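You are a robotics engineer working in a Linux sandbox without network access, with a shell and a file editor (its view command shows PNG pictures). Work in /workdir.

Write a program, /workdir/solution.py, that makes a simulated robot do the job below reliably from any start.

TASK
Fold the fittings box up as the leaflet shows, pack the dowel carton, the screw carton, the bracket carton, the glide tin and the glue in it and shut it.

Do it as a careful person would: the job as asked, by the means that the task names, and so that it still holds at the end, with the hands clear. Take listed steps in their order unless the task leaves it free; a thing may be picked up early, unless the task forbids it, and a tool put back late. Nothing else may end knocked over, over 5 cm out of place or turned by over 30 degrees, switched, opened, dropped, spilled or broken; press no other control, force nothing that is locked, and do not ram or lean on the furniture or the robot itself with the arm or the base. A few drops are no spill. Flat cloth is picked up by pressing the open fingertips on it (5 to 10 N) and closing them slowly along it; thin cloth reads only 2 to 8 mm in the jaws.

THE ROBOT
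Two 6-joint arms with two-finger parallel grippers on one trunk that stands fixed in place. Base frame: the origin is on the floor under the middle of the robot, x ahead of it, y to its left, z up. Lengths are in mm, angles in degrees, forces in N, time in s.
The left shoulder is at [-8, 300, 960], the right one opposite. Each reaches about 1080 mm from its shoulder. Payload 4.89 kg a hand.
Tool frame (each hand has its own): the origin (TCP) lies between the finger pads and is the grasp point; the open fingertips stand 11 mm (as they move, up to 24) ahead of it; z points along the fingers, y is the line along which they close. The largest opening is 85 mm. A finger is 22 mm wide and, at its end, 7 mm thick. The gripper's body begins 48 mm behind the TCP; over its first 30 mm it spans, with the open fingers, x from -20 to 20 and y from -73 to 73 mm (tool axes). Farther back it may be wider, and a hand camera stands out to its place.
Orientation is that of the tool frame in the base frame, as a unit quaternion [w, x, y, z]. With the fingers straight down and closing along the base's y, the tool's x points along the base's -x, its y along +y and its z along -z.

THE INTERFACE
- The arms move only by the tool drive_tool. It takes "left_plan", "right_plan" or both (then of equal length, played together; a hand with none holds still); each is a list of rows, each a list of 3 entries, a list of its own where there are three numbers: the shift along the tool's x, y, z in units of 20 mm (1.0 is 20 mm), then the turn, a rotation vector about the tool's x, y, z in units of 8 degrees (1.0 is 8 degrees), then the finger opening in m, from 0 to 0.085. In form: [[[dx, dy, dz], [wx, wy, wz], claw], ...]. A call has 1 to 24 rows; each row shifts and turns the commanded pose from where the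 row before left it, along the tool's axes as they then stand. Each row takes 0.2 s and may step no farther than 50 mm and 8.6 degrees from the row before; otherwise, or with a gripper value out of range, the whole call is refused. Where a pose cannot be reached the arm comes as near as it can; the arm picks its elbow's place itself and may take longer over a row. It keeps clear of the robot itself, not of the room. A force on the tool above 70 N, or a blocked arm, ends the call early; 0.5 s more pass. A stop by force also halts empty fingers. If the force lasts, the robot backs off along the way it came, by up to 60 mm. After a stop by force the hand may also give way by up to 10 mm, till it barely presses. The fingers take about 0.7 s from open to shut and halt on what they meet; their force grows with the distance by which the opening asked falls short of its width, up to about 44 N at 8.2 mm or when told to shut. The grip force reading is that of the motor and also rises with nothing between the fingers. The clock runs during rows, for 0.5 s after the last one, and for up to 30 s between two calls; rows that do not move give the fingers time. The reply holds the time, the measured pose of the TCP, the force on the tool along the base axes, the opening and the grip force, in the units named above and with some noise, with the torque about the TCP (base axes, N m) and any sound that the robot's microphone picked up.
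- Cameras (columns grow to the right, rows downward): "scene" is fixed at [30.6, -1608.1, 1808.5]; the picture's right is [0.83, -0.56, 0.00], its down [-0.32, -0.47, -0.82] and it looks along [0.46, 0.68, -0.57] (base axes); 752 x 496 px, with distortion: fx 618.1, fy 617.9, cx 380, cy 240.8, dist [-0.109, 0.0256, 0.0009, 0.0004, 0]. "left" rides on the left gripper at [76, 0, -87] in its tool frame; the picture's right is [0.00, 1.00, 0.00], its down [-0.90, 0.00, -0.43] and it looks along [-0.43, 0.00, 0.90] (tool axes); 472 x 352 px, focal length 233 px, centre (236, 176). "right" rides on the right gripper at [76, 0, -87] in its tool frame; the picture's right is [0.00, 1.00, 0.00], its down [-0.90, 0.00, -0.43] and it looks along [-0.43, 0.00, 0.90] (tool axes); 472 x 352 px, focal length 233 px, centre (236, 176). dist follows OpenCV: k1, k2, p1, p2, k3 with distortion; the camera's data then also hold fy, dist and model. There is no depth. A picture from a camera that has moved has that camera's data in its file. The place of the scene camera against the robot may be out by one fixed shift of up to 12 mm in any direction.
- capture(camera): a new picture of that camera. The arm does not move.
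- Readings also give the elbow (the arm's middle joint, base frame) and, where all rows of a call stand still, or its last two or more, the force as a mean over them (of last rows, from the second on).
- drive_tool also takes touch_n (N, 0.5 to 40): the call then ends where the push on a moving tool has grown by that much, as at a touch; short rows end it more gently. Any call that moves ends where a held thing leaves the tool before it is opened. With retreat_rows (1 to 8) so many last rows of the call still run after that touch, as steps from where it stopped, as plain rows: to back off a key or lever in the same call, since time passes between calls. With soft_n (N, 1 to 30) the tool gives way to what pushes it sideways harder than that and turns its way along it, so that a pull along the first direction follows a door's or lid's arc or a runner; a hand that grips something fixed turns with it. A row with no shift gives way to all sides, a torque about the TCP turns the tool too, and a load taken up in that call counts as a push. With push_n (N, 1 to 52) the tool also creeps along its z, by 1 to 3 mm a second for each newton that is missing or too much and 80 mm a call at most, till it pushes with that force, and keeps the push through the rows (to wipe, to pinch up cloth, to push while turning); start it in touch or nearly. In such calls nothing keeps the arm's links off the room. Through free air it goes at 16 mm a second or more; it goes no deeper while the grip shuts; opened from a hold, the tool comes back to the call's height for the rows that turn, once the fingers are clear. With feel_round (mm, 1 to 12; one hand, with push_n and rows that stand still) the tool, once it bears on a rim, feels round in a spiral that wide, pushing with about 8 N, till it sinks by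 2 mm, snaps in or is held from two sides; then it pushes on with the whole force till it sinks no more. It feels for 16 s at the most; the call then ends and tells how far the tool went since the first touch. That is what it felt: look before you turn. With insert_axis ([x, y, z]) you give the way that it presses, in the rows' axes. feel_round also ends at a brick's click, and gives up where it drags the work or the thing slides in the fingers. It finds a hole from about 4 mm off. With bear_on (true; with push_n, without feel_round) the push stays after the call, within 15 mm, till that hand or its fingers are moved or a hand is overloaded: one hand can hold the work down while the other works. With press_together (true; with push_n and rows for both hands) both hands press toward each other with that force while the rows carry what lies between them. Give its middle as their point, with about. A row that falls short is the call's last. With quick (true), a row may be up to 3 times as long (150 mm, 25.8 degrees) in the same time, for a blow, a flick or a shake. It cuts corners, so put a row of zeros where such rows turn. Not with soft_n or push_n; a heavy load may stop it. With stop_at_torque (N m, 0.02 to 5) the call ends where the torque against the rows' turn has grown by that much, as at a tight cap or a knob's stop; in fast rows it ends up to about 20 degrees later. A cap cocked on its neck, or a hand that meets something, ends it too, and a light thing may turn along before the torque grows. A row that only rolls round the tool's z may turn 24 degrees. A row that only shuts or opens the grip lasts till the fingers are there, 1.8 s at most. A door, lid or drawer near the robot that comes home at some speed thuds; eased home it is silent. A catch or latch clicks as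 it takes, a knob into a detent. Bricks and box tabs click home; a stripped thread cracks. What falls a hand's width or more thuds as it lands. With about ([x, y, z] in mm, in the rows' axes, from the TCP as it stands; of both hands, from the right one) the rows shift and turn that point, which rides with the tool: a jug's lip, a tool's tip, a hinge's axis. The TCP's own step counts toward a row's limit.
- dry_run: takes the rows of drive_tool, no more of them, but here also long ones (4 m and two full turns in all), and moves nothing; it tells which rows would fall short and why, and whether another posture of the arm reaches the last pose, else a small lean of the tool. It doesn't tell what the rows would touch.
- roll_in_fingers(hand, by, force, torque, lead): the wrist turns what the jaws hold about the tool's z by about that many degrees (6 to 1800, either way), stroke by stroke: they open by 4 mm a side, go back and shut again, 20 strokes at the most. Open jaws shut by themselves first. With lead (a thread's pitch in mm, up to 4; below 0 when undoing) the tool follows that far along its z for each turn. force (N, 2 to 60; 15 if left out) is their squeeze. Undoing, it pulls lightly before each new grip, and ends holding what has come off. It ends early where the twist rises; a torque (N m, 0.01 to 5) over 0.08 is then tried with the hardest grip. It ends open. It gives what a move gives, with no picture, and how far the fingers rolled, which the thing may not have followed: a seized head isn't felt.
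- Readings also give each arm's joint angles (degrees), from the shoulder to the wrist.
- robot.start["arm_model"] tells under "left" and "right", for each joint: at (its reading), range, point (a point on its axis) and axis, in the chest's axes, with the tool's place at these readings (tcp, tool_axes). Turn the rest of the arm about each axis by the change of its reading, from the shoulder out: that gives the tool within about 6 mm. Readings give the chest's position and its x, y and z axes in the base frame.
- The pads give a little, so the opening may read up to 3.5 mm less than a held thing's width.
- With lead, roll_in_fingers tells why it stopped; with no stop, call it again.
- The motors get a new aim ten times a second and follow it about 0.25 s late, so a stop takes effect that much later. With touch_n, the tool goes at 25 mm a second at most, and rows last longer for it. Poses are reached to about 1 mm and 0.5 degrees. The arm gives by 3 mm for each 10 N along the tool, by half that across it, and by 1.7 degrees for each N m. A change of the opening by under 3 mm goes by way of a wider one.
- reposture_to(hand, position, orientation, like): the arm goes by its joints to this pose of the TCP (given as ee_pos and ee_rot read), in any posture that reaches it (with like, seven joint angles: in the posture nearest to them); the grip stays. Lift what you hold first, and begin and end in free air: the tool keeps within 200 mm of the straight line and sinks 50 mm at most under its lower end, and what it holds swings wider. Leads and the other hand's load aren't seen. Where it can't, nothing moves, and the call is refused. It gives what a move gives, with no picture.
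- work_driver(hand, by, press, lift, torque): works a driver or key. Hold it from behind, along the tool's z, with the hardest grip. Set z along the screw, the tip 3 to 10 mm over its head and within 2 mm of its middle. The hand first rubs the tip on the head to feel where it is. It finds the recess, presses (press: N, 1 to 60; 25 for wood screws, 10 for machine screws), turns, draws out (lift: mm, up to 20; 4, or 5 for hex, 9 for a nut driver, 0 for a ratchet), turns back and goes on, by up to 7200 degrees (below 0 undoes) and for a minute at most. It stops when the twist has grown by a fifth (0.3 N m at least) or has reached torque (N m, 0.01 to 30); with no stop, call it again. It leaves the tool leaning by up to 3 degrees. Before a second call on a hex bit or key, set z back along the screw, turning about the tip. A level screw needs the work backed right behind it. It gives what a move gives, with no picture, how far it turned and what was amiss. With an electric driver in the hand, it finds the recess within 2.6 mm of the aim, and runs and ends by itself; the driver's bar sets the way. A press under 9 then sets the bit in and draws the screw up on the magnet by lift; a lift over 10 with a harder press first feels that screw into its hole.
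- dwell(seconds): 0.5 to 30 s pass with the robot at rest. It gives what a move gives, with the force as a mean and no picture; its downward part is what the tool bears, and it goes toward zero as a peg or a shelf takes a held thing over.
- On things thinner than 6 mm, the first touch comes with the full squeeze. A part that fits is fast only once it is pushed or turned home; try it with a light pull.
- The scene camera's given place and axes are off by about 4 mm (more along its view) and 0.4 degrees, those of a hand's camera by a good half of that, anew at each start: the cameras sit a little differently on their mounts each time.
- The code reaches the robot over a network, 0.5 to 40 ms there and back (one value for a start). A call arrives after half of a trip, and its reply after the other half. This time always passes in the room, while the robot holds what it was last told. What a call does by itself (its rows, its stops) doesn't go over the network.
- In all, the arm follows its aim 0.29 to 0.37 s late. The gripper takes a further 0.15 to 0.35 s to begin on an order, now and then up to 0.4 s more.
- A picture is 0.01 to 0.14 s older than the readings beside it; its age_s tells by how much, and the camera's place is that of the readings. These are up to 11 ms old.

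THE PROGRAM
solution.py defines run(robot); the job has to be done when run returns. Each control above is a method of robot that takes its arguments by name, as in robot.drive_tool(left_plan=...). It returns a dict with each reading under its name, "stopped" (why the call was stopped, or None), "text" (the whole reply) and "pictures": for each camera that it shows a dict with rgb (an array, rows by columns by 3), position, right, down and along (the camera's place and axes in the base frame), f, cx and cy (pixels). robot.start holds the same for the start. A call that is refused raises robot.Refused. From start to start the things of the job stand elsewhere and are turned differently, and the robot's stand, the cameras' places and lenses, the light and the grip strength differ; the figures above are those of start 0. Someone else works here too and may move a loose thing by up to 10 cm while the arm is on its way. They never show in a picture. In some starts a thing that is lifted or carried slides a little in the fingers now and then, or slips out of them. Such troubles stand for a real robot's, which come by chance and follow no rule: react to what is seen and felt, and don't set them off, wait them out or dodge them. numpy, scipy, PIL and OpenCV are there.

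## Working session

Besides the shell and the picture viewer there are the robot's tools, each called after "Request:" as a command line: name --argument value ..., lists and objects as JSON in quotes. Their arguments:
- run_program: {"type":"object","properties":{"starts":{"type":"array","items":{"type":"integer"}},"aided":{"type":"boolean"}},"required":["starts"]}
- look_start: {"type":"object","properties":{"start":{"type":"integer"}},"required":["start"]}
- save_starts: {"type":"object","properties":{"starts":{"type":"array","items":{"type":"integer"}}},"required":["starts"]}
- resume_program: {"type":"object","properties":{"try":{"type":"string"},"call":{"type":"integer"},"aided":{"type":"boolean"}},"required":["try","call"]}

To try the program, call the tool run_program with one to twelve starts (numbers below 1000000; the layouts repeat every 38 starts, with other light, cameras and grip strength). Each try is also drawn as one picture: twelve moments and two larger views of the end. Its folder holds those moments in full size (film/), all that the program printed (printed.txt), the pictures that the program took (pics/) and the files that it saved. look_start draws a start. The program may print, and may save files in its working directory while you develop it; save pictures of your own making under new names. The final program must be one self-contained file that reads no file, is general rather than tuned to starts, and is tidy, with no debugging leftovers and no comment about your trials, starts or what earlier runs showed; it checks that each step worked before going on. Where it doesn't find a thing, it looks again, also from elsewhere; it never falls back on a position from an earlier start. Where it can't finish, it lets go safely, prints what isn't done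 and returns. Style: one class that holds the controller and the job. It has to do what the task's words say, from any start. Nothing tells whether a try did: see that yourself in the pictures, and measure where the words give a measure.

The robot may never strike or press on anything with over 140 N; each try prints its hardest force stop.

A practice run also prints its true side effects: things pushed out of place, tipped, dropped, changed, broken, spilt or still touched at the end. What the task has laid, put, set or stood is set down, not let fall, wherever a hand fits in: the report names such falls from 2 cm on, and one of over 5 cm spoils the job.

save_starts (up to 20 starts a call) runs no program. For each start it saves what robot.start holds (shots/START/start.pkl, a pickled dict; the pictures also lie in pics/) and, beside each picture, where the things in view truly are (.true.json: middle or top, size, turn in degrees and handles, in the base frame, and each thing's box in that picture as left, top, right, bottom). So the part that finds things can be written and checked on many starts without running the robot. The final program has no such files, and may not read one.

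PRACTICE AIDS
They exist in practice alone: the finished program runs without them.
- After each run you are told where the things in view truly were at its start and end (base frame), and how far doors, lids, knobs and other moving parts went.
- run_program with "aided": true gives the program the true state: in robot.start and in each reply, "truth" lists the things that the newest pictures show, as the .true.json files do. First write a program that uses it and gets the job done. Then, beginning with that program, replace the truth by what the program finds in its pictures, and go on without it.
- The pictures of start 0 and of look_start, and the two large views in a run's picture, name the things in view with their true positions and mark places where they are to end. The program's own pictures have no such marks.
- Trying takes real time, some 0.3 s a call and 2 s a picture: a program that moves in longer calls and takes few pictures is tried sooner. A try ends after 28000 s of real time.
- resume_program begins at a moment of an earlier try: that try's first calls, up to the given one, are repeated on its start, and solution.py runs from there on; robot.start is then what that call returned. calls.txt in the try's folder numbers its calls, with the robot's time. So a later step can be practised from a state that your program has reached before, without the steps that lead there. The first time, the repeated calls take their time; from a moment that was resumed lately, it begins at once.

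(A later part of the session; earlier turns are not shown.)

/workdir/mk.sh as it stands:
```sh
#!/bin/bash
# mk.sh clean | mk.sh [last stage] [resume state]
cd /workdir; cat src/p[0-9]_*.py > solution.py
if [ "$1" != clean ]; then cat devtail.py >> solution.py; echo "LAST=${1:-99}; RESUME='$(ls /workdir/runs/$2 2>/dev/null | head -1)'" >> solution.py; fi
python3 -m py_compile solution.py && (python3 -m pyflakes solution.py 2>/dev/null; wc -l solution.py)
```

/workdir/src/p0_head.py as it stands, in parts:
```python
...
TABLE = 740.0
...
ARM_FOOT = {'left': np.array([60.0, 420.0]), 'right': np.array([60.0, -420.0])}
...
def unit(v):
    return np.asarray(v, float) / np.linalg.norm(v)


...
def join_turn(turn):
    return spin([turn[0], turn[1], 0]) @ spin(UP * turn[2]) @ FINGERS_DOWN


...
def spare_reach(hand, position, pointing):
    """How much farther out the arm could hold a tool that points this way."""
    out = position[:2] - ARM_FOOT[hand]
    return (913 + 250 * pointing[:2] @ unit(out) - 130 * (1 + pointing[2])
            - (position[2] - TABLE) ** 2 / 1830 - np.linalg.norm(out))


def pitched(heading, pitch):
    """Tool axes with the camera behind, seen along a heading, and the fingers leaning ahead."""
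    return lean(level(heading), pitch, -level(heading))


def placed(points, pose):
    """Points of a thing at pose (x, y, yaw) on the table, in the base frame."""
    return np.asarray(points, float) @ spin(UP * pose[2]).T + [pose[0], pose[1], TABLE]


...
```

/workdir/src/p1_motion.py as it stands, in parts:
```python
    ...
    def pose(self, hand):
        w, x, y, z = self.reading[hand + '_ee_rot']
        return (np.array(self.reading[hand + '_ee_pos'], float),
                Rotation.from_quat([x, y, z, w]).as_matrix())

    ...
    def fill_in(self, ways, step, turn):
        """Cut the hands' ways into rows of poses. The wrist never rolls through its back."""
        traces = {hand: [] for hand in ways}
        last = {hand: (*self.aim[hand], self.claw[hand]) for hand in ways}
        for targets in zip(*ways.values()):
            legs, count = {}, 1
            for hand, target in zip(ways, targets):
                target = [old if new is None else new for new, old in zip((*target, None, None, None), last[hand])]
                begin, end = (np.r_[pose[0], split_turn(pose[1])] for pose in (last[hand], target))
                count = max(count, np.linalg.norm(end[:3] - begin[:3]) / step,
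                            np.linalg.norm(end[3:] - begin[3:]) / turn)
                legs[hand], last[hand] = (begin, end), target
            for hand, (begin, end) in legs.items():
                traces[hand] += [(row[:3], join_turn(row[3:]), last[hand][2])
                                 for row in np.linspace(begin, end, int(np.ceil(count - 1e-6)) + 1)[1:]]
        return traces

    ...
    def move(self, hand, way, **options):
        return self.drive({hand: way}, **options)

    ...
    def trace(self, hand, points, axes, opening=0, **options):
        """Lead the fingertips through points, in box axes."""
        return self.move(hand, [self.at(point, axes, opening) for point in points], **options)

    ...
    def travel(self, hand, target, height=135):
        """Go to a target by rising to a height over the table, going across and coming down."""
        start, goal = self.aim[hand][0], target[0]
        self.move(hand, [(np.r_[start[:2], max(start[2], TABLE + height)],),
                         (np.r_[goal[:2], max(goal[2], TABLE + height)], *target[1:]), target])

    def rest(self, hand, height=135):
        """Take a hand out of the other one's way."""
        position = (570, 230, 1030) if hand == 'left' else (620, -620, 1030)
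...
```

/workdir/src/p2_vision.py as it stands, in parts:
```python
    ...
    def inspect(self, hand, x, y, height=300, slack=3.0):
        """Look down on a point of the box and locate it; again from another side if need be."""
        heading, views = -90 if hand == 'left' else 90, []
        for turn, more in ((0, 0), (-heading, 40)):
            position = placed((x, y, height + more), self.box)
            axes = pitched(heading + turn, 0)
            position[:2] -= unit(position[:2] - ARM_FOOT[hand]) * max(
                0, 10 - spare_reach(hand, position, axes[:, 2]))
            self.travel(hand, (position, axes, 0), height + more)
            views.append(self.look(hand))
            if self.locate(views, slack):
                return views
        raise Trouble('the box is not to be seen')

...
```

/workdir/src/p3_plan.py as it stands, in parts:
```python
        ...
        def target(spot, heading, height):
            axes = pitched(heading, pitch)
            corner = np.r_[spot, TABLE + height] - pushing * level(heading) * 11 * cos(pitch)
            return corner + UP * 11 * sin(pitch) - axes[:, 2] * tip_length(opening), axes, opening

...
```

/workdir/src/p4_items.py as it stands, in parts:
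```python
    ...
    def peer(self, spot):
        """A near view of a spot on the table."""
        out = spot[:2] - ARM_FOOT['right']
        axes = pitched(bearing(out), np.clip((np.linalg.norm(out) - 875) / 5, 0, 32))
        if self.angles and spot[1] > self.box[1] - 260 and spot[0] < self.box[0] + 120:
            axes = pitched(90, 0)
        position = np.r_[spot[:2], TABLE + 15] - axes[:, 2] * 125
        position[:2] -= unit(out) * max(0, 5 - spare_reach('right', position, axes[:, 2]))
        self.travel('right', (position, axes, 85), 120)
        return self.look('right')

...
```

```bash
cd /workdir && cut -c1-220 runs/044_start10/log.txt
```

```text
===== 0 find the box and the fittings call 0
1 2s survey/rest  L tcp[ 570.2  232.4 1031. ] | 769 -367 175  
2 5s survey/overview  R tcp[ 646.7 -850.8 1098.7] | 769 -367 175  
3 LOOK right survey overview
4 8s survey/overview  R tcp[ 649.8 -498.6 1101. ] | 769 -367 175  
5 LOOK right survey overview
6 11s survey/overview  R tcp[ 649.  -150.3 1098.2] | 769 -367 175  
7 LOOK right survey overview
   = map_table (np.float64(595.0), array([-1075.,   135.]))
   = fit_box n=559 
   = locate True [ 766.4 -367.6  174.9] err[-2.6 -0.6 -0.1]
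8 14s hunt/peer  R[ 151.7 -239.2  129. ] F[-0.4 -0.4 -0.3] w85.2 | 769 -367 175  
9 LOOK right hunt peer
   = find_item bracket carton none
   = find_item dowel carton [ 643.  -114.1  -84.4] (66, 44, 26) m0.95 err[ 1.  -1.1 -0.4]
   = find_item glide tin none
   = find_item screw carton none
   = find_item glue none
10 17s hunt/peer  R[  11.3 -260.7  128.3] F[0.4 0.4 1.2] w85.2 | 769 -367 175  
11 LOOK right hunt peer
   = find_item bracket carton none
   = find_item glide tin [ 782.9 -107.4    6.9] (43, 43, 22) m0.88 err[ 1.9 -0.4 14.9]
   = find_item screw carton [662.2 -16.8  76.2] (58, 40, 24) m0.61 err[0.2 0.2 5.2]
   = find_item glue none
12 20s hunt/peer  R[-130.7 -189.9  128.7] F[0.8 0.3 0.3] w85.2 | 769 -367 175  
13 LOOK right hunt peer
   = find_item bracket carton [ 939.9 -176.7   31.2] (50, 44, 28) m0.95 err[ 0.9 -0.7  1.2]
   = find_item glue none
14 22s hunt/peer  R[ -49.8 -339.9  128.3] F[ 0.  -1.2 -0.1] w85.2 | 769 -367 175  
15 LOOK right hunt peer
   = find_item glue [827.9  -7.4 -41.9] (55, 34, 20) m0.93 err[0.2 0.2 0.1]
===== 1 put the fittings aside call 15
   = plan_pushes [(np.complex128(-26+356j), 85, 2139, np.int64(210))]
   = parking_spots [[740.0, -965.0], [650.0, -945.0], [740.0, -875.0], [650.0, -855.0], [825.0, -845.0]]
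16 30s pick/peer  R[   7.  -260.3  128.1] F[ 0.1 -0.5  0.1] w85.2 | 769 -367 175  
17 LOOK right pick peer
   = find_item glide tin [ 782.6 -107.4    8.8] (43, 43, 22) m0.88 err[ 1.6 -0.4 16.8]
18 32s fetch/pick  R[   7.2 -261.5   59.2] F[0.1 0.1 0.5] w85.2 | 769 -367 175  
19 LOOK right fetch pick
   = find_item glide tin [ 783.6 -106.9   12.5] (43, 43, 22) m0.92 err[ 2.6  0.1 20.5]
20 33s fetch/pick  R[   6.1 -261.9   46.3] F[ 0.2 -0.1 -0.1] w69.2 | 769 -367 175  
21 35s fetch/pick  R[   7.2 -261.4   10.3] F[ 0.3  0.4 -0.1] w69.2 | 769 -367 175  
22 38s fetch/pick  R[   7.1 -261.4    4.9] F[ 1.  -0.5 -0.1] w42.5 | 769 -367 175  
23 44s put/carry  R[-27.1 597.2  21. ] F[0.1 0.2 0. ] w42.5 | 769 -367 175  
24 45s put/set_down  R[-27.8 596.5   4.7] F[-0.6  0.4  0.6] w42.5 | 769 -367 175  TOUCH
25 47s put/set_down  R[-27.7 596.4   6.9] F[ 0.1 -0.5 -0.3] w55.0 | 769 -367 175  
26 48s deliver/put  R[-27.  597.7  53.6] F[-0.1  0.3  0.8] w55.0 | 769 -367 175  
27 54s pick/peer  R[-140.3 -198.1  128.4] F[ 0.4  0.2 -0.1] w85.0 | 769 -367 175  
28 LOOK right pick peer
   = find_item bracket carton [ 939.3 -177.6   31.9] (50, 44, 28) m0.95 err[ 0.3 -1.6  1.9]
29 56s fetch/pick  R[-153.  -201.9   60.4] F[ 1.  -0.4 -0.4] w85.0 | 769 -367 175  
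30 LOOK right fetch pick
   = find_item bracket carton [ 940.  -176.6   30.6] (50, 44, 28) m0.98 err[ 1.  -0.6  0.6]
31 57s fetch/pick  R[-154.1 -203.8   46.9] F[0.  0.9 0.4] w69.9 | 769 -367 175  
32 59s fetch/pick  R[-155.6 -205.5   13.3] F[-0.4  0.5  0.2] w69.9 | 769 -367 175  
33 61s fetch/pick  R[-155.7 -205.5    7.6] F[-0.6 -0.1  0. ] w43.3 | 769 -367 175  
34 66s put/carry  R[ 68.4 588.5  19.9] F[-0.   0.1 -0.2] w43.3 | 769 -367 175  
35 68s put/set_down  R[ 67.8 588.    7.5] F[0.3 0.3 1.1] w43.3 | 769 -367 175  TOUCH
36 70s put/set_down  R[ 66.8 587.7  10.8] F[ 0.  -0.3 -0.9] w55.9 | 769 -367 175  
37 71s deliver/put  R[ 68.1 586.5  55.1] F[-0.  -0.6  0.1] w55.9 | 769 -367 175  
38 76s pick/peer  R[ 142.6 -241.4  131.7] F[-0.4  0.9 -0.3] w85.2 | 769 -367 175  
39 LOOK right pick peer
   = find_item dowel carton [ 643.3 -114.2  -83.8] (66, 44, 26) m0.95 err[ 1.3 -1.2  0.2]
40 79s fetch/pick  R[ 144.9 -241.7   60.2] F[-0.2 -0.4 -0.4] w85.2 | 769 -367 175  
41 LOOK right fetch pick
   = find_item dowel carton [ 643.5 -111.4   96.2] (66, 44, 26) m0.99 err[1.5 1.6 0.2]
42 80s fetch/pick  R[ 144.5 -244.4   46.3] F[-0.   0.5  0.7] w70.3 | 769 -367 175  
43 82s fetch/pick  R[ 145.2 -244.1   11.8] F[-0.5  0.2  0.2] w70.3 | 769 -367 175  
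44 84s fetch/pick  R[ 145.3 -244.1    6.3] F[ 0.4 -0.3  0.3] w43.3 | 769 -367 175  
45 89s put/carry  R[-19.1 507.7  21. ] F[ 0.1  0.  -0.9] w43.3 | 769 -367 175  
46 90s put/set_down  R[-18.8 508.2   6.8] F[0.2 0.6 0.9] w43.3 | 769 -367 175  TOUCH
47 92s put/set_down  R[-18.5 507.4   9.1] F[-0.2 -0.1 -0.1] w56.5 | 769 -367 175  
48 93s deliver/put  R[-18.  506.5  54.9] F[-0.9 -0.5  0.9] w56.5 | 769 -367 175  
49 98s pick/peer  R[ 132.4 -340.2  130.4] F[-0.3  1.4 -0.3] w85.0 | 769 -367 175  
50 LOOK right pick peer
   = find_item screw carton [663.6 -17.7  70.6] (58, 40, 24) m0.92 err[ 1.6 -0.7 -0.4]
51 100s fetch/pick  R[ 128.7 -341.9   61. ] F[ 0.  -0.1 -0.5] w85.0 | 769 -367 175  
52 LOOK right fetch pick
   = find_item screw carton [663.5 -16.3  71.2] (58, 40, 24) m0.97 err[1.5 0.7 0.2]
53 102s fetch/pick  R[ 129.1 -343.1   46.8] F[0.  0.6 0.1] w66.3 | 769 -367 175  
54 104s fetch/pick  R[ 128.4 -342.4   11.5] F[-0.8  0.4  0.4] w66.3 | 769 -367 175  
55 106s fetch/pick  R[ 128.3 -342.4    6.5] F[ 0.2  0.6 -0.5] w39.9 | 769 -367 175  
56 111s put/carry  R[ 74.1 493.3  18.2] F[ 0.4  0.  -0.7] w39.9 | 769 -367 175  
57 112s put/set_down  R[ 74.  493.5   6.5] F[0.5 0.1 0.1] w39.9 | 769 -367 175  TOUCH
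58 114s put/set_down  R[ 74.  493.5   8.4] F[0.9 1.2 0.4] w52.0 | 769 -367 175  
59 115s deliver/put  R[ 72.7 494.   51.7] F[-0.6 -0.1 -0.1] w52.0 | 769 -367 175  
60 120s pick/peer  R[ -30.7 -363.4  131.9] F[-0.3 -0.2 -0.7] w84.8 | 769 -367 175  
61 LOOK right pick peer
   = find_item glue [827.8  -8.2 -41.2] (55, 34, 20) m0.92 err[ 0.1 -0.5  0.8]
62 123s fetch/pick  R[ -30.5 -361.9   64.5] F[-0.5  0.2 -0.1] w84.8 | 769 -367 175  
63 LOOK right fetch pick
   = find_item glue [828.6  -9.3 -41.2] (55, 34, 20) m0.94 err[ 1.  -1.6  0.8]
64 126s fetch/pick  R[ -31.  -360.8   49.6] F[ 0.3 -0.5  0.2] w60.0 | 769 -367 175  
65 128s fetch/pick  R[ -31.7 -361.    14.4] F[ 0.8 -0.   0. ] w60.0 | 769 -367 175  
66 129s fetch/pick  R[ -31.7 -360.9   10.2] F[ 0.8 -0.5  0.3] w34.1 | 769 -367 175  
67 135s put/carry  R[-90.8 464.5  19.3] F[-0.1  0.9  0. ] w34.1 | 769 -367 175  
68 137s put/set_down  R[-90.1 465.   10.1] F[ 0.1 -1.1  0. ] w34.1 | 769 -367 175  TOUCH
69 139s put/set_down  R[-89.8 464.8  12.5] F[0.5 0.7 0.4] w46.1 | 769 -367 175  
70 140s deliver/put  R[-88.6 465.5  56.9] F[-0.4  1.3 -0.8] w46.1 | 769 -367 175  
===== 2 bring the blank before both hands call 70
71 142s bring_blank/inspect  R[-87.8 464.7 277.6] F[-0.2 -0.8  0. ] w46.1 | 769 -367 175   right hand out of reach, approached as far as the arm can: row 6 (row 6: joint 3 at its end (1 is at the shoulder); short by 43.0
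72 143s let_go  L[ 247.5 -581.1  279.5] F[-0.4  0.6  1. ] w85.4 | 769 -367 175  
73 144s let_go/rest  L[ 248.4 -577.5  278.6] F[-0.8 -0.4 -0.1] w85.4 | 769 -367 175  
74 146s let_go  R[-87.5 464.5 280. ] F[-0.4 -0.2 -0.6] w60.1 | 769 -367 175  
75 149s let_go/rest  R[121.4 265.1 268.5] F[ 0.5 -0.2  0.4] w60.1 | 769 -367 175  
```

```bash
cd /workdir && python3 - <<'E'
import re
def sub(f,a,b,n=1):
    s=open(f).read(); assert s.count(a)>=1,(f,a); open(f,'w').write(s.replace(a,b) if n==0 else s.replace(a,b,n))
sub('src/p0_head.py','''def pitched(heading, pitch):''','''def within_reach(hand, position, axes):
    """A position in free air, drawn toward the arm if it is too far off."""
    if position[2] < TABLE + 90:
        return position
    inward = unit(np.r_[ARM_FOOT[hand] - position[:2], 0])
    return position + inward * max(0, 6 - spare_reach(hand, position, axes[:, 2]))


def pitched(heading, pitch):''')
sub('src/p1_motion.py','''                traces[hand] += [(row[:3], join_turn(row[3:]), last[hand][2])
                                 for row in np.linspace(begin, end, int(np.ceil(count - 1e-6)) + 1)[1:]]
''','''                for row in np.linspace(begin, end, int(np.ceil(count - 1e-6)) + 1)[1:]:
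                    axes = join_turn(row[3:])
                    traces[hand].append((row[:3], axes, last[hand][2]))
''')
sub('src/p1_motion.py','''        start, goal = self.aim[hand][0], target[0]
        self.move(hand, [(np.r_[start[:2], max(start[2], TABLE + height)],),
                         (np.r_[goal[:2], max(goal[2], TABLE + height)], *target[1:]), target])
''','''        start, goal = self.aim[hand][0], target[0]
        way = [(np.r_[start[:2], max(start[2], TABLE + height)],),
               (np.r_[goal[:2], max(goal[2], TABLE + height)], *target[1:]), target]
        self.move(hand, [(within_reach(hand, position, axes), axes, opening)
                         for position, axes, opening in self.fill_in({hand: way}, 42, 8)[hand]])
''')
sub('src/p2_vision.py','''            position = placed((x, y, height + more), self.box)
            axes = pitched(heading + turn, 0)
            position[:2] -= unit(position[:2] - ARM_FOOT[hand]) * max(
                0, 10 - spare_reach(hand, position, axes[:, 2]))
            self.travel(hand, (position, axes, 0), height + more)
''','''            position = placed((x, y, height + more), self.box)
            self.travel(hand, (position, pitched(heading + turn, 0), 0), height + more)
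''')
sub('src/p4_items.py','''        position[:2] -= unit(out) * max(0, 5 - spare_reach('right', position, axes[:, 2]))
        self.travel('right', (position, axes, 85), 120)''','''        self.travel('right', (position, axes, 85), 120)''')
E
cat > ed.py <<'E'
def sub(f,a,b,n=1):
    f='/workdir/src/'+[x for x in __import__('os').listdir('/workdir/src') if x.startswith(f)][0]
    s=open(f).read(); assert s.count(a)>=1,(f,a); assert n==0 or s.count(a)==1,('many',a); open(f,'w').write(s.replace(a,b))
E
cat > lg.sh <<'E'
#!/bin/bash
# lg.sh RUN FROM_STAGE [TO_STAGE] [width]
awk -v a=$2 -v b=${3:-99} '/^=====/{s=$2} s>=a&&s<=b' /workdir/runs/$1*/log.txt | sed 's/  */ /g; s/\[ /[/g; s/ \]/]/g' | cut -c1-${4:-200}
E
chmod +x lg.sh; ./mk.sh 99 '044*/state2.pkl'
```

```text
1654 solution.py
```

Request:
resume_program --try "044_start10" --call 70 --aided true

```text
start 10: the program ran to its end; ended at 435 s after 153 calls; force stops 1, the hardest at 70 N; side effects: none; picture: runs/045_start10/film.png
truly, at the start (base frame, mm): fittings box middle [769.0, -367.0, 741.0], turned 175.0 degrees; dowel carton middle [642.0, -113.0, 753.0], turned 96.0 degrees; fittings box inside top [769.0, -368.0, 743.0], turned 175.0 degrees; screw carton middle [662.0, -17.0, 752.0], turned 71.0 degrees; bracket carton middle [939.0, -176.0, 754.0], turned 30.0 degrees; glide tin middle [781.0, -107.0, 751.0], turned 172.0 degrees; glue middle [837.0, -16.0, 750.0], turned -42.0 degrees; fittings box right side middle [642.0, -356.0, 741.0], turned to 0.0 degrees (shut 90.0, open 0.0); fittings box right back ear middle [632.0, -471.0, 741.0], turned to 0.0 degrees (shut 90.0, open 0.0); fittings box right front ear middle [653.0, -238.0, 741.0], turned to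 -0.0 degrees (shut 90.0, open 0.0); fittings box right lid wing middle [632.0, -587.0, 741.0], turned to 0.0 degrees (shut 90.0, open 0.0); fittings box back wall middle [758.0, -483.0, 741.0], turned to -0.0 degrees (shut 90.0, open 0.0); fittings box front wall middle [779.0, -250.0, 741.0], turned to -0.0 degrees (shut 90.0, open 0.0); fittings box wall top middle [781.0, -222.0, 741.0], turned to -0.0 degrees (shut 90.0, open 0.0); fittings box inner wall middle [784.0, -194.0, 741.0], turned to -0.0 degrees (shut 90.0, open 0.0); fittings box lid middle [749.0, -594.0, 741.0], turned to 0.0 degrees (shut 90.0, open 0.0)
truly, at the end (base frame, mm): fittings box middle [753.0, -159.0, 741.0], turned -179.0 degrees; dowel carton middle [740.0, -875.0, 753.0], turned -33.0 degrees; fittings box inside top [753.0, -160.0, 743.0], turned -179.0 degrees; screw carton middle [646.0, -851.0, 752.0], turned -37.0 degrees; bracket carton middle [647.0, -947.0, 754.0], turned -41.0 degrees; glide tin middle [741.0, -964.0, 751.0], turned 105.0 degrees; glue middle [823.0, -843.0, 750.0], turned -29.0 degrees; fittings box lid flap middle [759.0, -494.0, 742.0], turned to -0.0 degrees (shut 90.0, open 0.0); fittings box right lid wing middle [641.0, -392.0, 742.0], turned to -0.0 degrees (shut 90.0, open 0.0); fittings box inner wall middle [751.0, -16.0, 803.0], turned to 13.9 degrees (shut 90.0, open 0.0); fittings box lid middle [757.0, -387.0, 742.0], turned to -0.2 degrees (shut 90.0, open 0.0); fittings box right front ear middle [670.0, -63.0, 773.0], turned to 72.2 degrees (shut 90.0, open 0.0); fittings box wall top middle [751.0, -28.0, 778.0], turned to 9.4 degrees (shut 90.0, open 0.0); fittings box front wall middle [751.0, -48.0, 758.0], turned to 42.3 degrees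 (shut 90.0, open 0.0)
truly, parts that move: fittings box right side turns from 90 (shut) to 0 (open) degrees: 0 at the start, 0 to 137.2 on the way, 74.3 at the end; fittings box right back ear turns from 90 (shut) to 0 (open) degrees: 0 at the start, -5.4 to 141.4 on the way, 76.4 at the end; fittings box right front ear turns from 90 (shut) to 0 (open) degrees: -0 at the start, -5.4 to 140.1 on the way, 72.2 at the end; fittings box right lid wing turns from 90 (shut) to 0 (open) degrees: 0 at the start, 0 to 0 on the way, -0 at the end; fittings box back wall turns from 90 (shut) to 0 (open) degrees: -0 at the start, -0 to 1.4 on the way, 0.2 at the end; fittings box front wall turns from 90 (shut) to 0 (open) degrees: -0 at the start, -0.1 to 89 on the way, 42.3 at the end; fittings box wall top turns from 90 (shut) to 0 (open) degrees: -0 at the start, -0 to 24.4 on the way, 9.4 at the end; fittings box inner wall turns from 90 (shut) to 0 (open) degrees: -0 at the start, -0 to 33.2 on the way, 13.9 at the end
[2:71@141s] [3:90@183s] [4:104@208s] [5:155@297s] [6:175@337s] [7:195@379s] Stopped: stopped in row 11 (left hand): the force on the tool passed its limit at 70 N (the readings are from after the stop).
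Not done: raise and lock the front wall; crease the flap and the wings; raise the back wall; turn the box; pack the fittings; shut the box.
```

```bash
cd /workdir && ./lg.sh 045 2 7 190 | sed 's/Rs[0-9]* Ls[0-9]* Rfe/Rfe/' 
```

```text
===== 2 bring the blank before both hands call 71
72 146s bring_blank/inspect R[26.5 90.1 317.8] F[-0. 0.2 -0.1] w0.1 | 769 -367 175 
73 LOOK right bring_blank inspect
 = fit_box n=125 
 = locate True [769.8 -367.4 174.9] err[0.8 -0.4 -0.1]
 = plan_pushes [(np.complex128(-26+356j), 85, 2139, np.int64(210))]
74 156s bring_blank/push_blank R[-26.6 365.8 135.9] F[0.5 -0.9 -0.6] w85.1 | 769 -367 175 
75 157s bring_blank/push_blank R[-30. 377.5 41.7] F[0.2 0.8 0.] w85.1 | 769 -367 175 
76 158s push_blank/skim R[-27.1 376.1 7.3] F[0.3 -0.4 0.1] w85.1 | 769 -367 175 
77 159s push_blank/skim R[-26.5 377.1 5.6] F[-0.2 0.5 0.1] w85.1 | 769 -367 175 
78 160s push_blank/skim R[-25.9 376.2 4.7] F[-0.8 0.1 1.1] w85.1 | 769 -367 175 
79 161s push_blank/skim R[-26.6 376.9 4.6] F[-0.4 0.1 0.2] w85.1 | 769 -367 175 
80 162s push_blank/skim R[-26.9 377.1 0.2] F[0.1 0. 0.7] w85.1 | 769 -367 175 TOUCH
81 163s push_blank/skim R[-26.9 377.1 0.3] F[-0.6 -0.9 0.5] w85.1 | 769 -367 175 
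82 166s bring_blank/push_blank R[-27.1 322. 0.5] F[0.2 -0.1 -0.2] w85.1 | 767 -322 176 
83 168s bring_blank/push_blank R[-26.2 308.6 -0.] F[-1. 0.4 0.1] w85.1 | 764 -262 178 
84 171s bring_blank/push_blank R[-27.2 310.3 -0.1] F[-0.1 0.3 -0.3] w85.1 | 758 -205 179 
85 174s bring_blank/push_blank R[-28.4 320.7 0.1] F[-0. 0.1 -0.5] w85.1 | 753 -158 181 
86 175s bring_blank/push_blank R[-27.6 370.9 3.4] F[0.2 -0.2 -0.1] w85.1 | 753 -158 181 
87 176s bring_blank/push_blank R[-27.8 370.4 62.4] F[0.2 0.2 0.] w85.1 | 753 -158 181 
88 181s bring_blank/inspect R[15.1 161.6 314.5] F[0.5 0.3 1.2] w0.0 | 753 -158 181 
89 183s bring_blank/inspect R[30.3 89.3 314.6] F[-0.4 0.8 -0.6] w0.0 | 753 -158 181 
90 LOOK right bring_blank inspect
 = fit_box n=105 
 = locate True [757. -158.9 180.1] err[4. -0.9 -0.9]
===== 3 measure the blank call 90
91 185s go/calibrate R[46.5 68.1 186.7] F[-0.7 -0.2 -0.4] w0.0 | 753 -158 181 
92 LOOK right go calibrate
93 189s go/calibrate R[-0.2 69.2 183.4] F[0.4 0.6 0.2] w0.0 | 753 -158 181 
94 LOOK right go calibrate
95 192s go/calibrate R[45.2 69.2 184.6] F[-0.4 0.6 0.6] w0.0 | 753 -158 181 
96 LOOK right go calibrate
97 196s calibrate/rest R[139.9 459.8 263.9] F[-0.2 -0.2 -0.1] w0.0 | 753 -158 181 
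98 199s go/calibrate L[7.6 -26.9 185.6] F[0.8 0.2 -0.4] w0.0 | 753 -158 181 
99 LOOK left go calibrate
100 202s go/calibrate L[45.1 -20.5 185.8] F[-0.6 0. 0.] w0.0 | 753 -158 181 
101 LOOK left go calibrate
102 208s go/calibrate L[45.7 -20.1 186.4] F[-0.1 0.1 0.3] w0.0 | 753 -158 181 
103 208s go/calibrate L[45.7 -20.1 186.3] F[-0.5 0.7 -0.5] w0.0 | 753 -158 181 
104 LOOK left go calibrate
 = fit_box n=288 
 = locate True [753.2 -158.9 180.6] err[0.2 -0.9 -0.4]
 = fit_box n=620 
 mount {'left': array([2.1, 0.8, -2.3, -0.1, -0.3, 0.2]), 'right': array([1. , -1.2, 6.3, -0.2, -0. , 0.2]), 'scene': array([0., 0., 0., 0., 0., 0.])} [753.7 -157.7 180.3] err[0.7 0.3 -0.7]
===== 4 raise the sides call 104
105 212s fold_panels/hold_down L[0.6 -53.6 62.5] F[0. 0.7 0.4] w0.0 | 753 -158 181 
106 213s fold_panels/hold_down L[-0.3 -55.1 13.2] F[-0.6 -0.2 -0.3] w0.0 | 753 -158 181 
107 214s fold_panels/hold_down L[0.2 -54.5 10.3] F[0.2 0.1 -0.4] w0.0 | 753 -158 181 
108 214s fold_panels/hold_down L[-0. -56. 11.1] F[-0.5 -0.3 0.] w0.0 | 753 -158 181 
109 215s fold_panels/hold_down L[-0. -54. 10.7] F[0.1 0.6 0.8] w0.0 | 753 -158 181 
110 216s fold_panels/hold_down L[-0. -54. 4.9] F[0.5 -0.6 1.1] w0.0 | 753 -158 181 TOUCH
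111 218s hold_down/bear_down L[0.1 -54.2 4.] F[12. -5.3 44.5] w0.0 | 753 -158 181 
112 219s hold_down/bear_down L[0.1 -54.3 4.] F[2.8 -0.7 44.2] w0.0 | 753 -158 181 
113 224s work/raise_panel R[-164.9 -20.5 37.4] F[0.3 0.3 -0.6] w0.0 | 753 -158 181 
114 225s raise_panel/skim R[-165.9 -18.8 4.1] F[-0.2 0.9 0.5] w0.0 | 753 -158 181 
115 226s raise_panel/skim R[-168.2 -21.1 5.4] F[0.2 0.8 0.7] w0.0 | 753 -158 181 
116 227s raise_panel/skim R[-168. -21.2 6.4] F[0.2 0.4 0.] w0.0 | 753 -158 181 
117 228s raise_panel/skim R[-168.6 -19.4 5.3] F[-0.3 -0.3 -0.6] w0.0 | 753 -158 181 
118 229s raise_panel/skim R[-168.8 -20.2 0.7] F[0.3 0.3 0.4] w0.0 | 753 -158 181 TOUCH
119 230s raise_panel/skim R[-168.9 -19.8 1.] F[-0.4 -0.3 0.6] w0.0 | 753 -158 181 
120 231s raise_panel/meet_edge R[-162. -19.8 0.9] F[-1.1 -0.1 -0.3] w0.0 | 753 -158 181 TOUCH
121 232s raise_panel/meet_edge R[-161.9 -19.8 1.3] F[-8.9 0.2 0.5] w0.0 | 753 -158 181 
122 232s raise_panel/meet_edge R[-162.1 -19.7 1.4] F[-12.5 -0.6 0.6] w0.0 | 753 -158 180 
123 235s work/raise_panel R[-154.9 -19.8 25.9] F[-12. -0.2 0.9] w0.0 | 753 -158 180 Ls31 
124 236s work/raise_panel R[-167.2 -20.8 13.] F[0.4 -0.2 -0.6] w0.0 | 753 -158 180 Ls10 
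125 237s work/raise_panel R[-168.6 24. 3.1] F[0.2 -0.2 1.2] w0.0 | 753 -158 180 Ls10 
126 238s raise_panel/meet_edge R[-161.4 23.8 3.3] F[-1.7 0. 0.2] w0.0 | 753 -158 180 Ls11 TOUCH
127 239s raise_panel/meet_edge R[-161.3 23.8 3.1] F[-4.7 -1.6 -0.5] w0.0 | 753 -158 180 Ls10 
128 240s raise_panel/meet_edge R[-161.2 23.7 3.6] F[-7.1 -1.9 0.5] w0.0 | 753 -158 180 Ls11 
129 244s work/raise_panel R[-81.9 25.8 31.5] F[-4.7 1.9 5.2] w0.0 | 753 -158 180 Ls137 Lfe-4 Lbe-4 
130 253s work/raise_panel L[0.3 -53.9 4.] F[3.3 -0.9 44.3] w0.0 R[-81.6 25.8 31.2] F[-3.3 2.3 4.8] w0.0 | 753 -158 180 Ls137 Lfe-6 Lbe-6 
131 256s work/raise_panel R[-155.7 26.5 99.4] F[0.7 -0.5 -0.7] w0.0 | 753 -158 180 Ls81 
132 258s work/raise_panel R[171.5 -19.2 41.7] F[0.1 -0.2 0.3] w0.0 | 753 -158 180 Ls81 
133 259s raise_panel/skim R[171. -18.4 5.3] F[-1.1 0. -0.2] w0.0 | 753 -158 180 Ls81 
134 260s raise_panel/skim R[168.2 -21.2 4.8] F[0.9 -0.7 -0.5] w0.0 | 753 -158 180 Ls81 
135 261s raise_panel/skim R[168.4 -19. 5.7] F[-0.2 1.1 0.5] w0.0 | 753 -158 180 Ls81 
136 262s raise_panel/skim R[167.7 -20.6 4.7] F[-0. -0.1 0.] w0.0 | 753 -158 180 Ls81 
137 262s raise_panel/skim R[167.9 -19.9 -1.] F[0.4 0.4 0.4] w0.0 | 753 -158 180 Ls81 
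138 263s raise_panel/skim R[167.8 -20.4 0.8] F[0. 0.1 -0.4] w0.0 | 753 -158 180 Ls81 
139 264s raise_panel/meet_edge R[163.3 -20.4 0.6] F[2.2 0.8 0.8] w0.0 | 753 -158 180 Ls81 TOUCH
140 265s raise_panel/meet_edge R[163.2 -20.5 0.6] F[9.8 -0.5 3.9] w0.0 | 753 -158 180 Ls81 
141 266s raise_panel/meet_edge R[163.1 -20.5 0.7] F[13.5 0.6 4.6] w0.0 | 753 -158 180 Ls81 
142 268s work/raise_panel R[156.6 -20.2 24.8] F[14.5 0. 3.] w0.0 | 753 -158 180 Rs29 Ls81 
143 269s work/raise_panel R[167.8 -19.6 13.6] F[0.2 0.4 0.1] w0.0 | 753 -158 180 Rs9 Ls81 
144 271s work/raise_panel R[167.8 25. 1.9] F[0.6 -1.2 0.1] w0.0 | 753 -158 180 Rs9 Ls81 
145 272s raise_panel/meet_edge R[162.2 24.5 1.5] F[1.3 0.3 -0.2] w0.0 | 753 -158 180 Rs8 Ls81 TOUCH
146 272s raise_panel/meet_edge R[162.1 24.5 1.2] F[4.2 1.6 -0.3] w0.0 | 753 -158 180 Rs8 Ls81 
147 273s raise_panel/meet_edge R[161.9 24.5 1.3] F[5.5 -0.1 1.4] w0.0 | 754 -158 180 Rs8 Ls81 
148 274s raise_panel/meet_edge R[161.8 24.4 1.3] F[7.6 0.4 0.8] w0.0 | 754 -158 180 Rs8 Ls81 
149 278s work/raise_panel R[82.7 24.5 30.5] F[5.2 -0.7 2.3] w0.0 | 754 -158 180 Rfe-4 Rbe-4 
150 287s work/raise_panel L[-0.7 -54.1 4.1] F[-0.3 1.8 44.3] w0.0 R[82.4 24.6 30.4] F[4.3 -0.8 2.9] w0.0 | 754 -158 181 Rfe-5 Rbe-5 
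151 290s work/raise_panel R[156.5 24.1 100.1] F[0. 0.7 -0.2] w0.0 | 754 -158 181 Rs81 Ls81 
152 291s fold_panels/lift_off L[3. -55.7 87.8] F[-0.2 0.1 0.4] w0.0 | 754 -158 181 Rs81 Ls81 
153 294s look_at_tray/make_way R[20.2 329.6 148.7] F[0.7 -0.3 -0.4] w0.0 | 754 -158 181 Rs81 Ls81 
154 297s look_at_tray/inspect L[38.5 -33. 295.9] F[0.3 -0.6 -0.5] w0.0 | 754 -158 181 Rs81 
155 LOOK left look_at_tray inspect
 = fit_box n=123 
 = locate True [754.4 -157.4 180.3] err[0.4 0.6 -0.7]
 = measure_angle ('side', -1) 81.0
 = measure_angle ('side', 1) 81.0
===== 5 turn the back ears in call 155
156 300s fold_panels/hold_down L[-0.3 -53.8 62.3] F[0.1 -0.8 -0.1] w0.0 | 754 -158 181 Rs81 Ls81 
157 301s fold_panels/hold_down L[-0.1 -53.8 12.9] F[-0.2 -0.8 0.4] w0.0 | 754 -158 181 Rs81 Ls81 
158 301s fold_panels/hold_down L[0.1 -55.8 10.7] F[0.6 0.6 -0.5] w0.0 | 754 -158 181 Rs81 Ls81 
159 302s fold_panels/hold_down L[-0.4 -54.8 11.9] F[-0.2 0.1 -1.3] w0.0 | 754 -158 181 Rs81 Ls81 
160 303s fold_panels/hold_down L[0.7 -54.4 11.] F[-0. -0.5 -0.3] w0.0 | 754 -158 181 Rs81 Ls81 
161 304s fold_panels/hold_down L[0.9 -55.6 4.9] F[0.7 1.2 1.3] w0.0 | 754 -158 181 Rs81 Ls81 TOUCH
162 306s hold_down/bear_down L[0.5 -55.2 4.1] F[8.2 -3.3 25.7] w0.0 | 754 -159 181 Rs81 Ls81 
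163 307s hold_down/bear_down L[0.4 -55.1 4.2] F[-0.9 0.6 25.4] w0.0 | 754 -159 181 Rs81 Ls81 
164 309s fold_panels/bend_ear R[130.7 117.8 76.8] F[0.2 -0. -0.5] w0.0 | 754 -159 181 Rs81 Ls81 
165 310s fold_panels/bend_ear R[130.3 118.2 22.2] F[0.1 -0. -0.7] w0.0 | 754 -159 181 Rs81 Ls81 
166 316s fold_panels/bend_ear R[70.6 67.2 24.7] F[-0.5 0.3 0.] w0.0 | 754 -159 181 Rs78 Ls81 Rbe141 
167 318s fold_panels/bend_ear R[69.4 109.7 86.3] F[0.3 -1.1 0.2] w0.0 | 754 -158 181 Rs76 Ls81 Rbe76 
168 320s fold_panels/bend_ear R[-129. 119.4 77.9] F[0.7 0.8 -0.4] w0.0 | 754 -158 181 Rs76 Ls81 
169 321s fold_panels/bend_ear R[-129.9 119.4 22.3] F[0.7 1.2 0.] w0.0 | 754 -158 181 Rs76 Ls81 
170 326s fold_panels/bend_ear R[-70. 66.7 23.2] F[0.2 0.3 -0.2] w0.0 | 754 -158 181 Rs76 Ls80 Lbe142 
171 328s fold_panels/bend_ear R[-70.6 108.7 86.9] F[-0.1 -0.1 0.1] w0.0 | 754 -158 181 Rs76 Ls76 Lbe73 
172 330s fold_panels/lift_off L[3.3 -54.9 99.7] F[0.2 -0.1 0.4] w0.0 | 754 -158 181 Rs76 Ls76 Lbe73 
173 333s look_at_tray/make_way L[20.1 -331.7 146.1] F[1.5 -0.7 0.1] w0.0 | 754 -158 181 Rs76 Ls76 Rbe76 Lbe73 
174 337s look_at_tray/inspect R[-1.6 -0.4 296.4] F[0.1 0.5 1.] w0.0 | 754 -158 181 Rs76 Ls76 Rbe76 Lbe73 
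175 LOOK right look_at_tray inspect
 = fit_box n=136 ('side', -1):76 ('side', 1):76 ('back ear', -1):71
 = locate True [754.6 -157.5 180.3] err[0.6 0.5 -0.7]
 = measure_angle ('back ear', 1) 74.0
 = measure_angle ('back ear', -1) 70.0
===== 6 turn the front ears in call 175
176 341s fold_panels/hold_down R[-0.6 35.3 61.8] F[0.8 -0.5 0.4] w0.0 | 754 -158 181 Rs76 Ls76 Rbe76 Lbe73 
177 342s fold_panels/hold_down R[-0.7 34.9 14.8] F[0.2 -0.2 -0.5] w0.0 | 754 -158 181 Rs76 Ls76 Rbe76 Lbe73 
178 342s fold_panels/hold_down R[-1. 34.8 12.8] F[-0.8 0. -0.2] w0.0 | 754 -158 181 Rs76 Ls76 Rbe76 Lbe73 
179 343s fold_panels/hold_down R[0.3 35.3 12.8] F[-0.7 0.5 0.] w0.0 | 754 -158 181 Rs76 Ls76 Rbe76 Lbe73 
180 344s fold_panels/hold_down R[0.2 35.4 13.7] F[0.6 -0.1 0.2] w0.0 | 754 -158 181 Rs76 Ls76 Rbe76 Lbe73 
181 345s fold_panels/hold_down R[-0.2 35.5 6.7] F[-0.8 -0.5 0.2] w0.0 | 754 -158 181 Rs76 Ls76 Rbe76 Lbe73 TOUCH
182 347s hold_down/bear_down R[-0.1 35.7 6.] F[7.9 -0.6 25.4] w0.0 | 754 -158 181 Rs76 Ls76 Rbe76 Lbe73 
183 348s hold_down/bear_down R[-0.2 35.7 6.] F[-1.1 -0.5 23.3] w0.0 | 754 -158 181 Rs76 Ls76 Rbe76 Lbe73 
184 351s work/bend_ear L[-132.1 -119.9 76.8] F[-0.1 -0.1 0.6] w0.0 | 754 -158 181 Rs76 Ls76 Rbe76 Lbe73 
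185 352s work/bend_ear L[-133. -120. 21.8] F[0. 0.2 -0.5] w0.0 | 754 -158 181 Rs76 Ls76 Rbe76 Lbe73 
186 357s work/bend_ear L[-73.6 -67.4 24.5] F[0.8 -0.8 0.3] w0.0 | 754 -158 181 Rs76 Ls78 Lfe142 Rbe76 Lbe73 
187 360s work/bend_ear L[-73.2 -110.2 85.6] F[0.9 -0.2 1.1] w0.0 | 754 -158 181 Rs76 Ls76 Lfe76 Rbe76 Lbe73 
188 362s work/bend_ear L[133.2 -120.2 74.5] F[0.3 0.2 0.1] w0.0 | 754 -158 181 Rs76 Ls76 Lfe76 Rbe76 Lbe73 
189 363s work/bend_ear L[132.4 -121.5 17.3] F[-0.2 0.4 -0.1] w0.0 | 754 -158 181 Rs76 Ls76 Rbe76 Lbe73 
190 367s work/bend_ear L[71.7 -67.2 22.3] F[0.4 -0.4 -0.1] w0.0 | 754 -158 181 Rfe140 Rbe76 Lbe73 
191 370s work/bend_ear L[72. -110.6 84.7] F[0.3 0.2 0.] w0.0 | 754 -158 181 Rfe72 Rbe76 Lbe73 
192 371s fold_panels/lift_off R[1.6 36.3 103.9] F[0.1 -0.9 -0.7] w0.0 | 754 -159 181 Rfe72 Rbe76 Lbe73 
193 374s look_at_tray/make_way R[19.4 329.1 145.2] F[-0.5 -0.2 0.1] w0.0 | 754 -159 181 Rs76 Rfe72 Lfe76 
194 379s look_at_tray/inspect L[40.9 -35.1 295.1] F[0. 0.8 0.1] w0.0 | 754 -159 181 Rs76 Rfe72 Rbe76 Lbe73 
195 LOOK left look_at_tray inspect
 = fit_box n=135 
 = locate True [754.2 -158.8 180.4] err[0.2 0.2 -0.6]
 = measure_angle ('front ear', -1) 75.0
 = measure_angle ('front ear', 1) 75.0
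===== 7 raise and lock the front wall call 195
196 383s fold_front/hold_down R[1.2 33.9 60.3] F[-0.1 0.1 0.6] w0.0 | 754 -159 181 Rfe72 Lfe76 Rbe76 Lbe73 
197 384s fold_front/hold_down R[0.8 34.2 12.8] F[-0.8 -0.4 0.] w0.0 | 754 -159 181 Rfe72 Lfe76 Rbe76 Lbe73 
198 385s fold_front/hold_down R[-0.3 35.1 13.5] F[-0.5 0.4 0.7] w0.0 | 754 -159 181 Rfe72 Lfe76 Rbe76 Lbe73 
199 385s fold_front/hold_down R[1. 35.1 12.6] F[0.2 -1.2 1.1] w0.0 | 754 -159 181 Rfe72 Lfe76 Rbe76 Lbe73 
200 386s fold_front/hold_down R[-0.3 34.8 13.5] F[-0. -0.5 0.1] w0.0 | 754 -159 181 Rfe72 Lfe76 Rbe76 Lbe73 
201 387s fold_front/hold_down R[-0.4 34.1 6.8] F[-0.2 0.6 0.8] w0.0 | 754 -159 181 Rfe72 Lfe76 Rbe76 Lbe73 TOUCH
202 389s hold_down/bear_down R[-0.5 34. 5.9] F[13.2 -1.3 45.3] w0.0 | 754 -159 181 Rfe72 Lfe76 Rbe76 Lbe73 
203 390s hold_down/bear_down R[-0.5 33.9 6.] F[0.6 -2.2 45.] w0.0 | 754 -159 181 Rfe72 Lfe76 Rbe76 Lbe73 
204 394s fold_front/raise_front_wall L[0.2 -176. 43.6] F[-0.3 -0.1 -0.8] w60.7 | 754 -159 181 Rs76 Ls76 Lfe76 Rbe76 Lbe73 
205 395s raise_front_wall/skim L[-0.3 -176.5 9.9] F[-0.4 -0.7 -0.4] w60.7 | 754 -159 181 Ls76 Rfe72 Lfe76 Rbe76 Lbe73 
206 396s raise_front_wall/skim L[-0.5 -174.6 8.] F[-0.3 0.2 0.4] w60.7 | 754 -159 181 Ls76 Rfe72 Lfe76 Rbe76 Lbe73 
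207 396s raise_front_wall/skim L[0.3 -175. 8.7] F[-0.3 0.1 -0.4] w60.7 | 754 -159 181 Ls76 Rfe72 Lfe76 Rbe76 Lbe73 
208 397s raise_front_wall/skim L[0.3 -173.4 9.4] F[0.3 0.2 0.3] w60.7 | 754 -159 181 Ls76 Rfe72 Lfe76 Rbe76 Lbe73 
209 398s raise_front_wall/skim L[0. -173.6 4.] F[-0.1 0. 1.1] w60.7 | 754 -159 181 Ls76 Rfe72 Lfe76 Rbe76 Lbe73 TOUCH
210 399s raise_front_wall/skim L[0.1 -173.5 4.] F[1.5 -0. 1.] w60.7 | 754 -159 181 Ls76 Rfe72 Lfe76 Rbe76 Lbe73 
211 400s fold_front/raise_front_wall L[-0.8 -165.8 4.3] F[-0.2 -2.6 -0.1] w60.6 | 754 -159 181 Ls76 Rfe72 Lfe76 Rbe76 Lbe73 TOUCH
212 401s fold_front/raise_front_wall L[-0.8 -164.8 4.1] F[0.5 -11.3 0.8] w62.2 | 754 -159 181 Ls76 Rfe72 Lfe76 Rbe76 Lbe73 
213 405s fold_front/raise_front_wall L[-0.6 -143.3 45.9] F[0.4 -9.5 5.7] w62.2 | 754 -159 181 Ls76 Rfe72 Lfe76 Rbe76 Lbe73 wt24 iw31 
214 407s fold_front/raise_front_wall L[1. -172.4 5.8] F[0.5 -0. 0.2] w60.3 | 754 -159 181 Ls76 Rfe72 Lfe76 Rbe76 Lbe73 wt7 iw11 
215 410s fold_front/raise_front_wall L[-0.4 -140.1 36.4] F[-0.5 -7. 3.7] w61.6 | 754 -159 181 Ls76 Rfe72 Lfe76 Rbe76 Lbe73 fw2 wt24 iw33 
216 412s fold_front/raise_front_wall L[0.4 -155.6 34.9] F[-0.6 4.4 -0.2] w3.1 | 754 -159 181 Ls76 Rfe72 Lfe76 Rbe76 Lbe73 fw12 wt22 iw30 
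217 415s fold_front/raise_front_wall L[0.6 -87.8 83.6] F[-1.4 -4. -11.3] w3.1 | 754 -159 181 Ls75 Rfe89 Lfe89 Rbe76 Lbe73 fw89 wt4 iw4 
218 419s fold_front/raise_front_wall L[1. -123.7 114.1] F[0.1 -0.1 -0.2] w30.1 | 754 -159 181 Rs74 Ls75 Lfe76 Rbe76 Lbe73 fw44 wt10 iw14 
219 421s fold_front/lock_front_wall L[-130.2 -66.7 33.] F[-0.8 -0.7 -0.4] w0.0 | 754 -159 181 Rs74 Ls77 Lfe76 Rbe76 Lbe73 fw44 wt10 iw14 
220 424s fold_front/lock_front_wall L[-130.1 -68.4 31.6] F[0.8 -1. -0.5] w0.0 | 753 -159 181 Rs74 Ls81 Lfe77 Rbe76 Lbe73 fw42 wt9 iw14 
221 427s fold_front/lock_front_wall L[127.3 -69.1 49.2] F[1.4 -2.5 6.] w0.0 | 753 -159 181 Rfe72 Rbe76 Lbe73 fw42 wt9 iw14 stopped in row 11 (left hand): the force on the tool pass
222 431s let_go/rest L[181.9 -390.8 266.9] F[-0.2 -0.5 -0.2] w0.0 | 753 -159 181 Rfe72 Lfe77 Rbe76 Lbe73 fw42 wt9 
223 435s let_go/rest R[138.8 463. 265.8] F[-0.2 0.2 -0.5] w0.0 | 753 -159 181 Rfe72 fw42 wt9 iw14 
```

```bash
cd /workdir && sed -n '193,197p' runs/045_start10/calls.txt | cut -c1-150; python3 - <<'E'
from ed import sub
sub('p1','''        self.move(hand, [target])
        for _ in range(3):
            if np.linalg.norm(self.pose(hand)[0] - target[0]) < 0.4:
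                break
            self.aim[hand] = self.pose(hand)
            self.move(hand, [target])
''','''        self.move(hand, [target] * 4)
        if np.linalg.norm(self.pose(hand)[0] - target[0]) > 0.7:
            self.aim[hand] = self.pose(hand)
            self.move(hand, [target] * 3)
''')
sub('p1','''               (np.r_[goal[:2], max(goal[2], TABLE + height)], *target[1:]), target]''','''               (np.r_[goal[:2], max(goal[2], TABLE + height)], *target[1:]), (), target]''')
sub('p5','''            outside, pressing = (130 * s, -70, 32), (114 * s, -70, 32)''','''            outside, pressing = (142 * s, -70, 32), (114 * s, -70, 32)''')
sub('p5','''            self.trace(hand, [pressing] * 9 + [outside], axes)''','''            self.trace(hand, [pressing] * 9 + [outside], axes, step=10)''')
E
./mk.sh 99 '045*/state7.pkl'
```

```text
193 374.2 s drive_tool
194 378.8 s drive_tool
195 378.8 s capture
196 382.8 s drive_tool
197 383.8 s drive_tool
1652 solution.py
```

Request:
resume_program --try "045_start10" --call 195 --aided true

```text
start 10: the program ran to its end; ended at 660 s after 130 calls; force stops 0; side effects: none; picture: runs/046_start10/film.png
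truly, at the start (base frame, mm): fittings box middle [769.0, -367.0, 741.0], turned 175.0 degrees; dowel carton middle [642.0, -113.0, 753.0], turned 96.0 degrees; fittings box inside top [769.0, -368.0, 743.0], turned 175.0 degrees; screw carton middle [662.0, -17.0, 752.0], turned 71.0 degrees; bracket carton middle [939.0, -176.0, 754.0], turned 30.0 degrees; glide tin middle [781.0, -107.0, 751.0], turned 172.0 degrees; glue middle [837.0, -16.0, 750.0], turned -42.0 degrees; fittings box right side middle [642.0, -356.0, 741.0], turned to 0.0 degrees (shut 90.0, open 0.0); fittings box right back ear middle [632.0, -471.0, 741.0], turned to 0.0 degrees (shut 90.0, open 0.0); fittings box right front ear middle [653.0, -238.0, 741.0], turned to -0.0 degrees (shut 90.0, open 0.0); fittings box right lid wing middle [632.0, -587.0, 741.0], turned to 0.0 degrees (shut 90.0, open 0.0); fittings box back wall middle [758.0, -483.0, 741.0], turned to -0.0 degrees (shut 90.0, open 0.0); fittings box front wall middle [779.0, -250.0, 741.0], turned to -0.0 degrees (shut 90.0, open 0.0); fittings box wall top middle [781.0, -222.0, 741.0], turned to -0.0 degrees (shut 90.0, open 0.0); fittings box inner wall middle [784.0, -194.0, 741.0], turned to -0.0 degrees (shut 90.0, open 0.0); fittings box lid middle [749.0, -594.0, 741.0], turned to 0.0 degrees (shut 90.0, open 0.0)
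truly, at the end (base frame, mm): fittings box middle [748.0, -159.0, 741.0], turned -175.0 degrees; dowel carton middle [740.0, -875.0, 753.0], turned -33.0 degrees; fittings box inside top [748.0, -161.0, 743.0], turned -175.0 degrees; screw carton middle [646.0, -851.0, 752.0], turned -37.0 degrees; bracket carton middle [647.0, -947.0, 754.0], turned -41.0 degrees; glide tin middle [741.0, -964.0, 751.0], turned 105.0 degrees; glue middle [823.0, -843.0, 750.0], turned -29.0 degrees; fittings box lid flap middle [776.0, -493.0, 741.0], turned to 0.0 degrees (shut 90.0, open 0.0); fittings box right lid wing middle [651.0, -400.0, 742.0], turned to 0.0 degrees (shut 90.0, open 0.0); fittings box inner wall middle [737.0, -26.0, 779.0], turned to 74.5 degrees (shut 90.0, open 0.0); fittings box lid middle [767.0, -387.0, 742.0], turned to -0.1 degrees (shut 90.0, open 0.0); fittings box right front ear middle [662.0, -69.0, 770.0], turned to 71.9 degrees (shut 90.0, open 0.0); fittings box front wall middle [738.0, -44.0, 747.0], turned to 13.2 degrees (shut 90.0, open 0.0); fittings box right back ear middle [678.0, -260.0, 770.0], turned to 76.3 degrees (shut 90.0, open 0.0)
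truly, parts that move: fittings box right side turns from 90 (shut) to 0 (open) degrees: 0 at the start, 0 to 137.2 on the way, 81.3 at the end; fittings box right back ear turns from 90 (shut) to 0 (open) degrees: 0 at the start, -5.4 to 141.4 on the way, 76.3 at the end; fittings box right front ear turns from 90 (shut) to 0 (open) degrees: -0 at the start, -5.4 to 140.1 on the way, 71.9 at the end; fittings box right lid wing turns from 90 (shut) to 0 (open) degrees: 0 at the start, 0 to 0 on the way, 0 at the end; fittings box back wall turns from 90 (shut) to 0 (open) degrees: -0 at the start, -0 to 0.5 on the way, 0.1 at the end; fittings box front wall turns from 90 (shut) to 0 (open) degrees: -0 at the start, -0.1 to 94.8 on the way, 13.2 at the end; fittings box wall top turns from 90 (shut) to 0 (open) degrees: -0 at the start, -0 to 65.9 on the way, 30.4 at the end; fittings box inner wall turns from 90 (shut) to 0 (open) degrees: -0 at the start, -0 to 133.5 on the way, 74.5 at the end
[7:196@380s] Stopped: the front wall would not lock.
Not done: raise and lock the front wall; crease the flap and the wings; raise the back wall; turn the box; pack the fittings; shut the box.
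```

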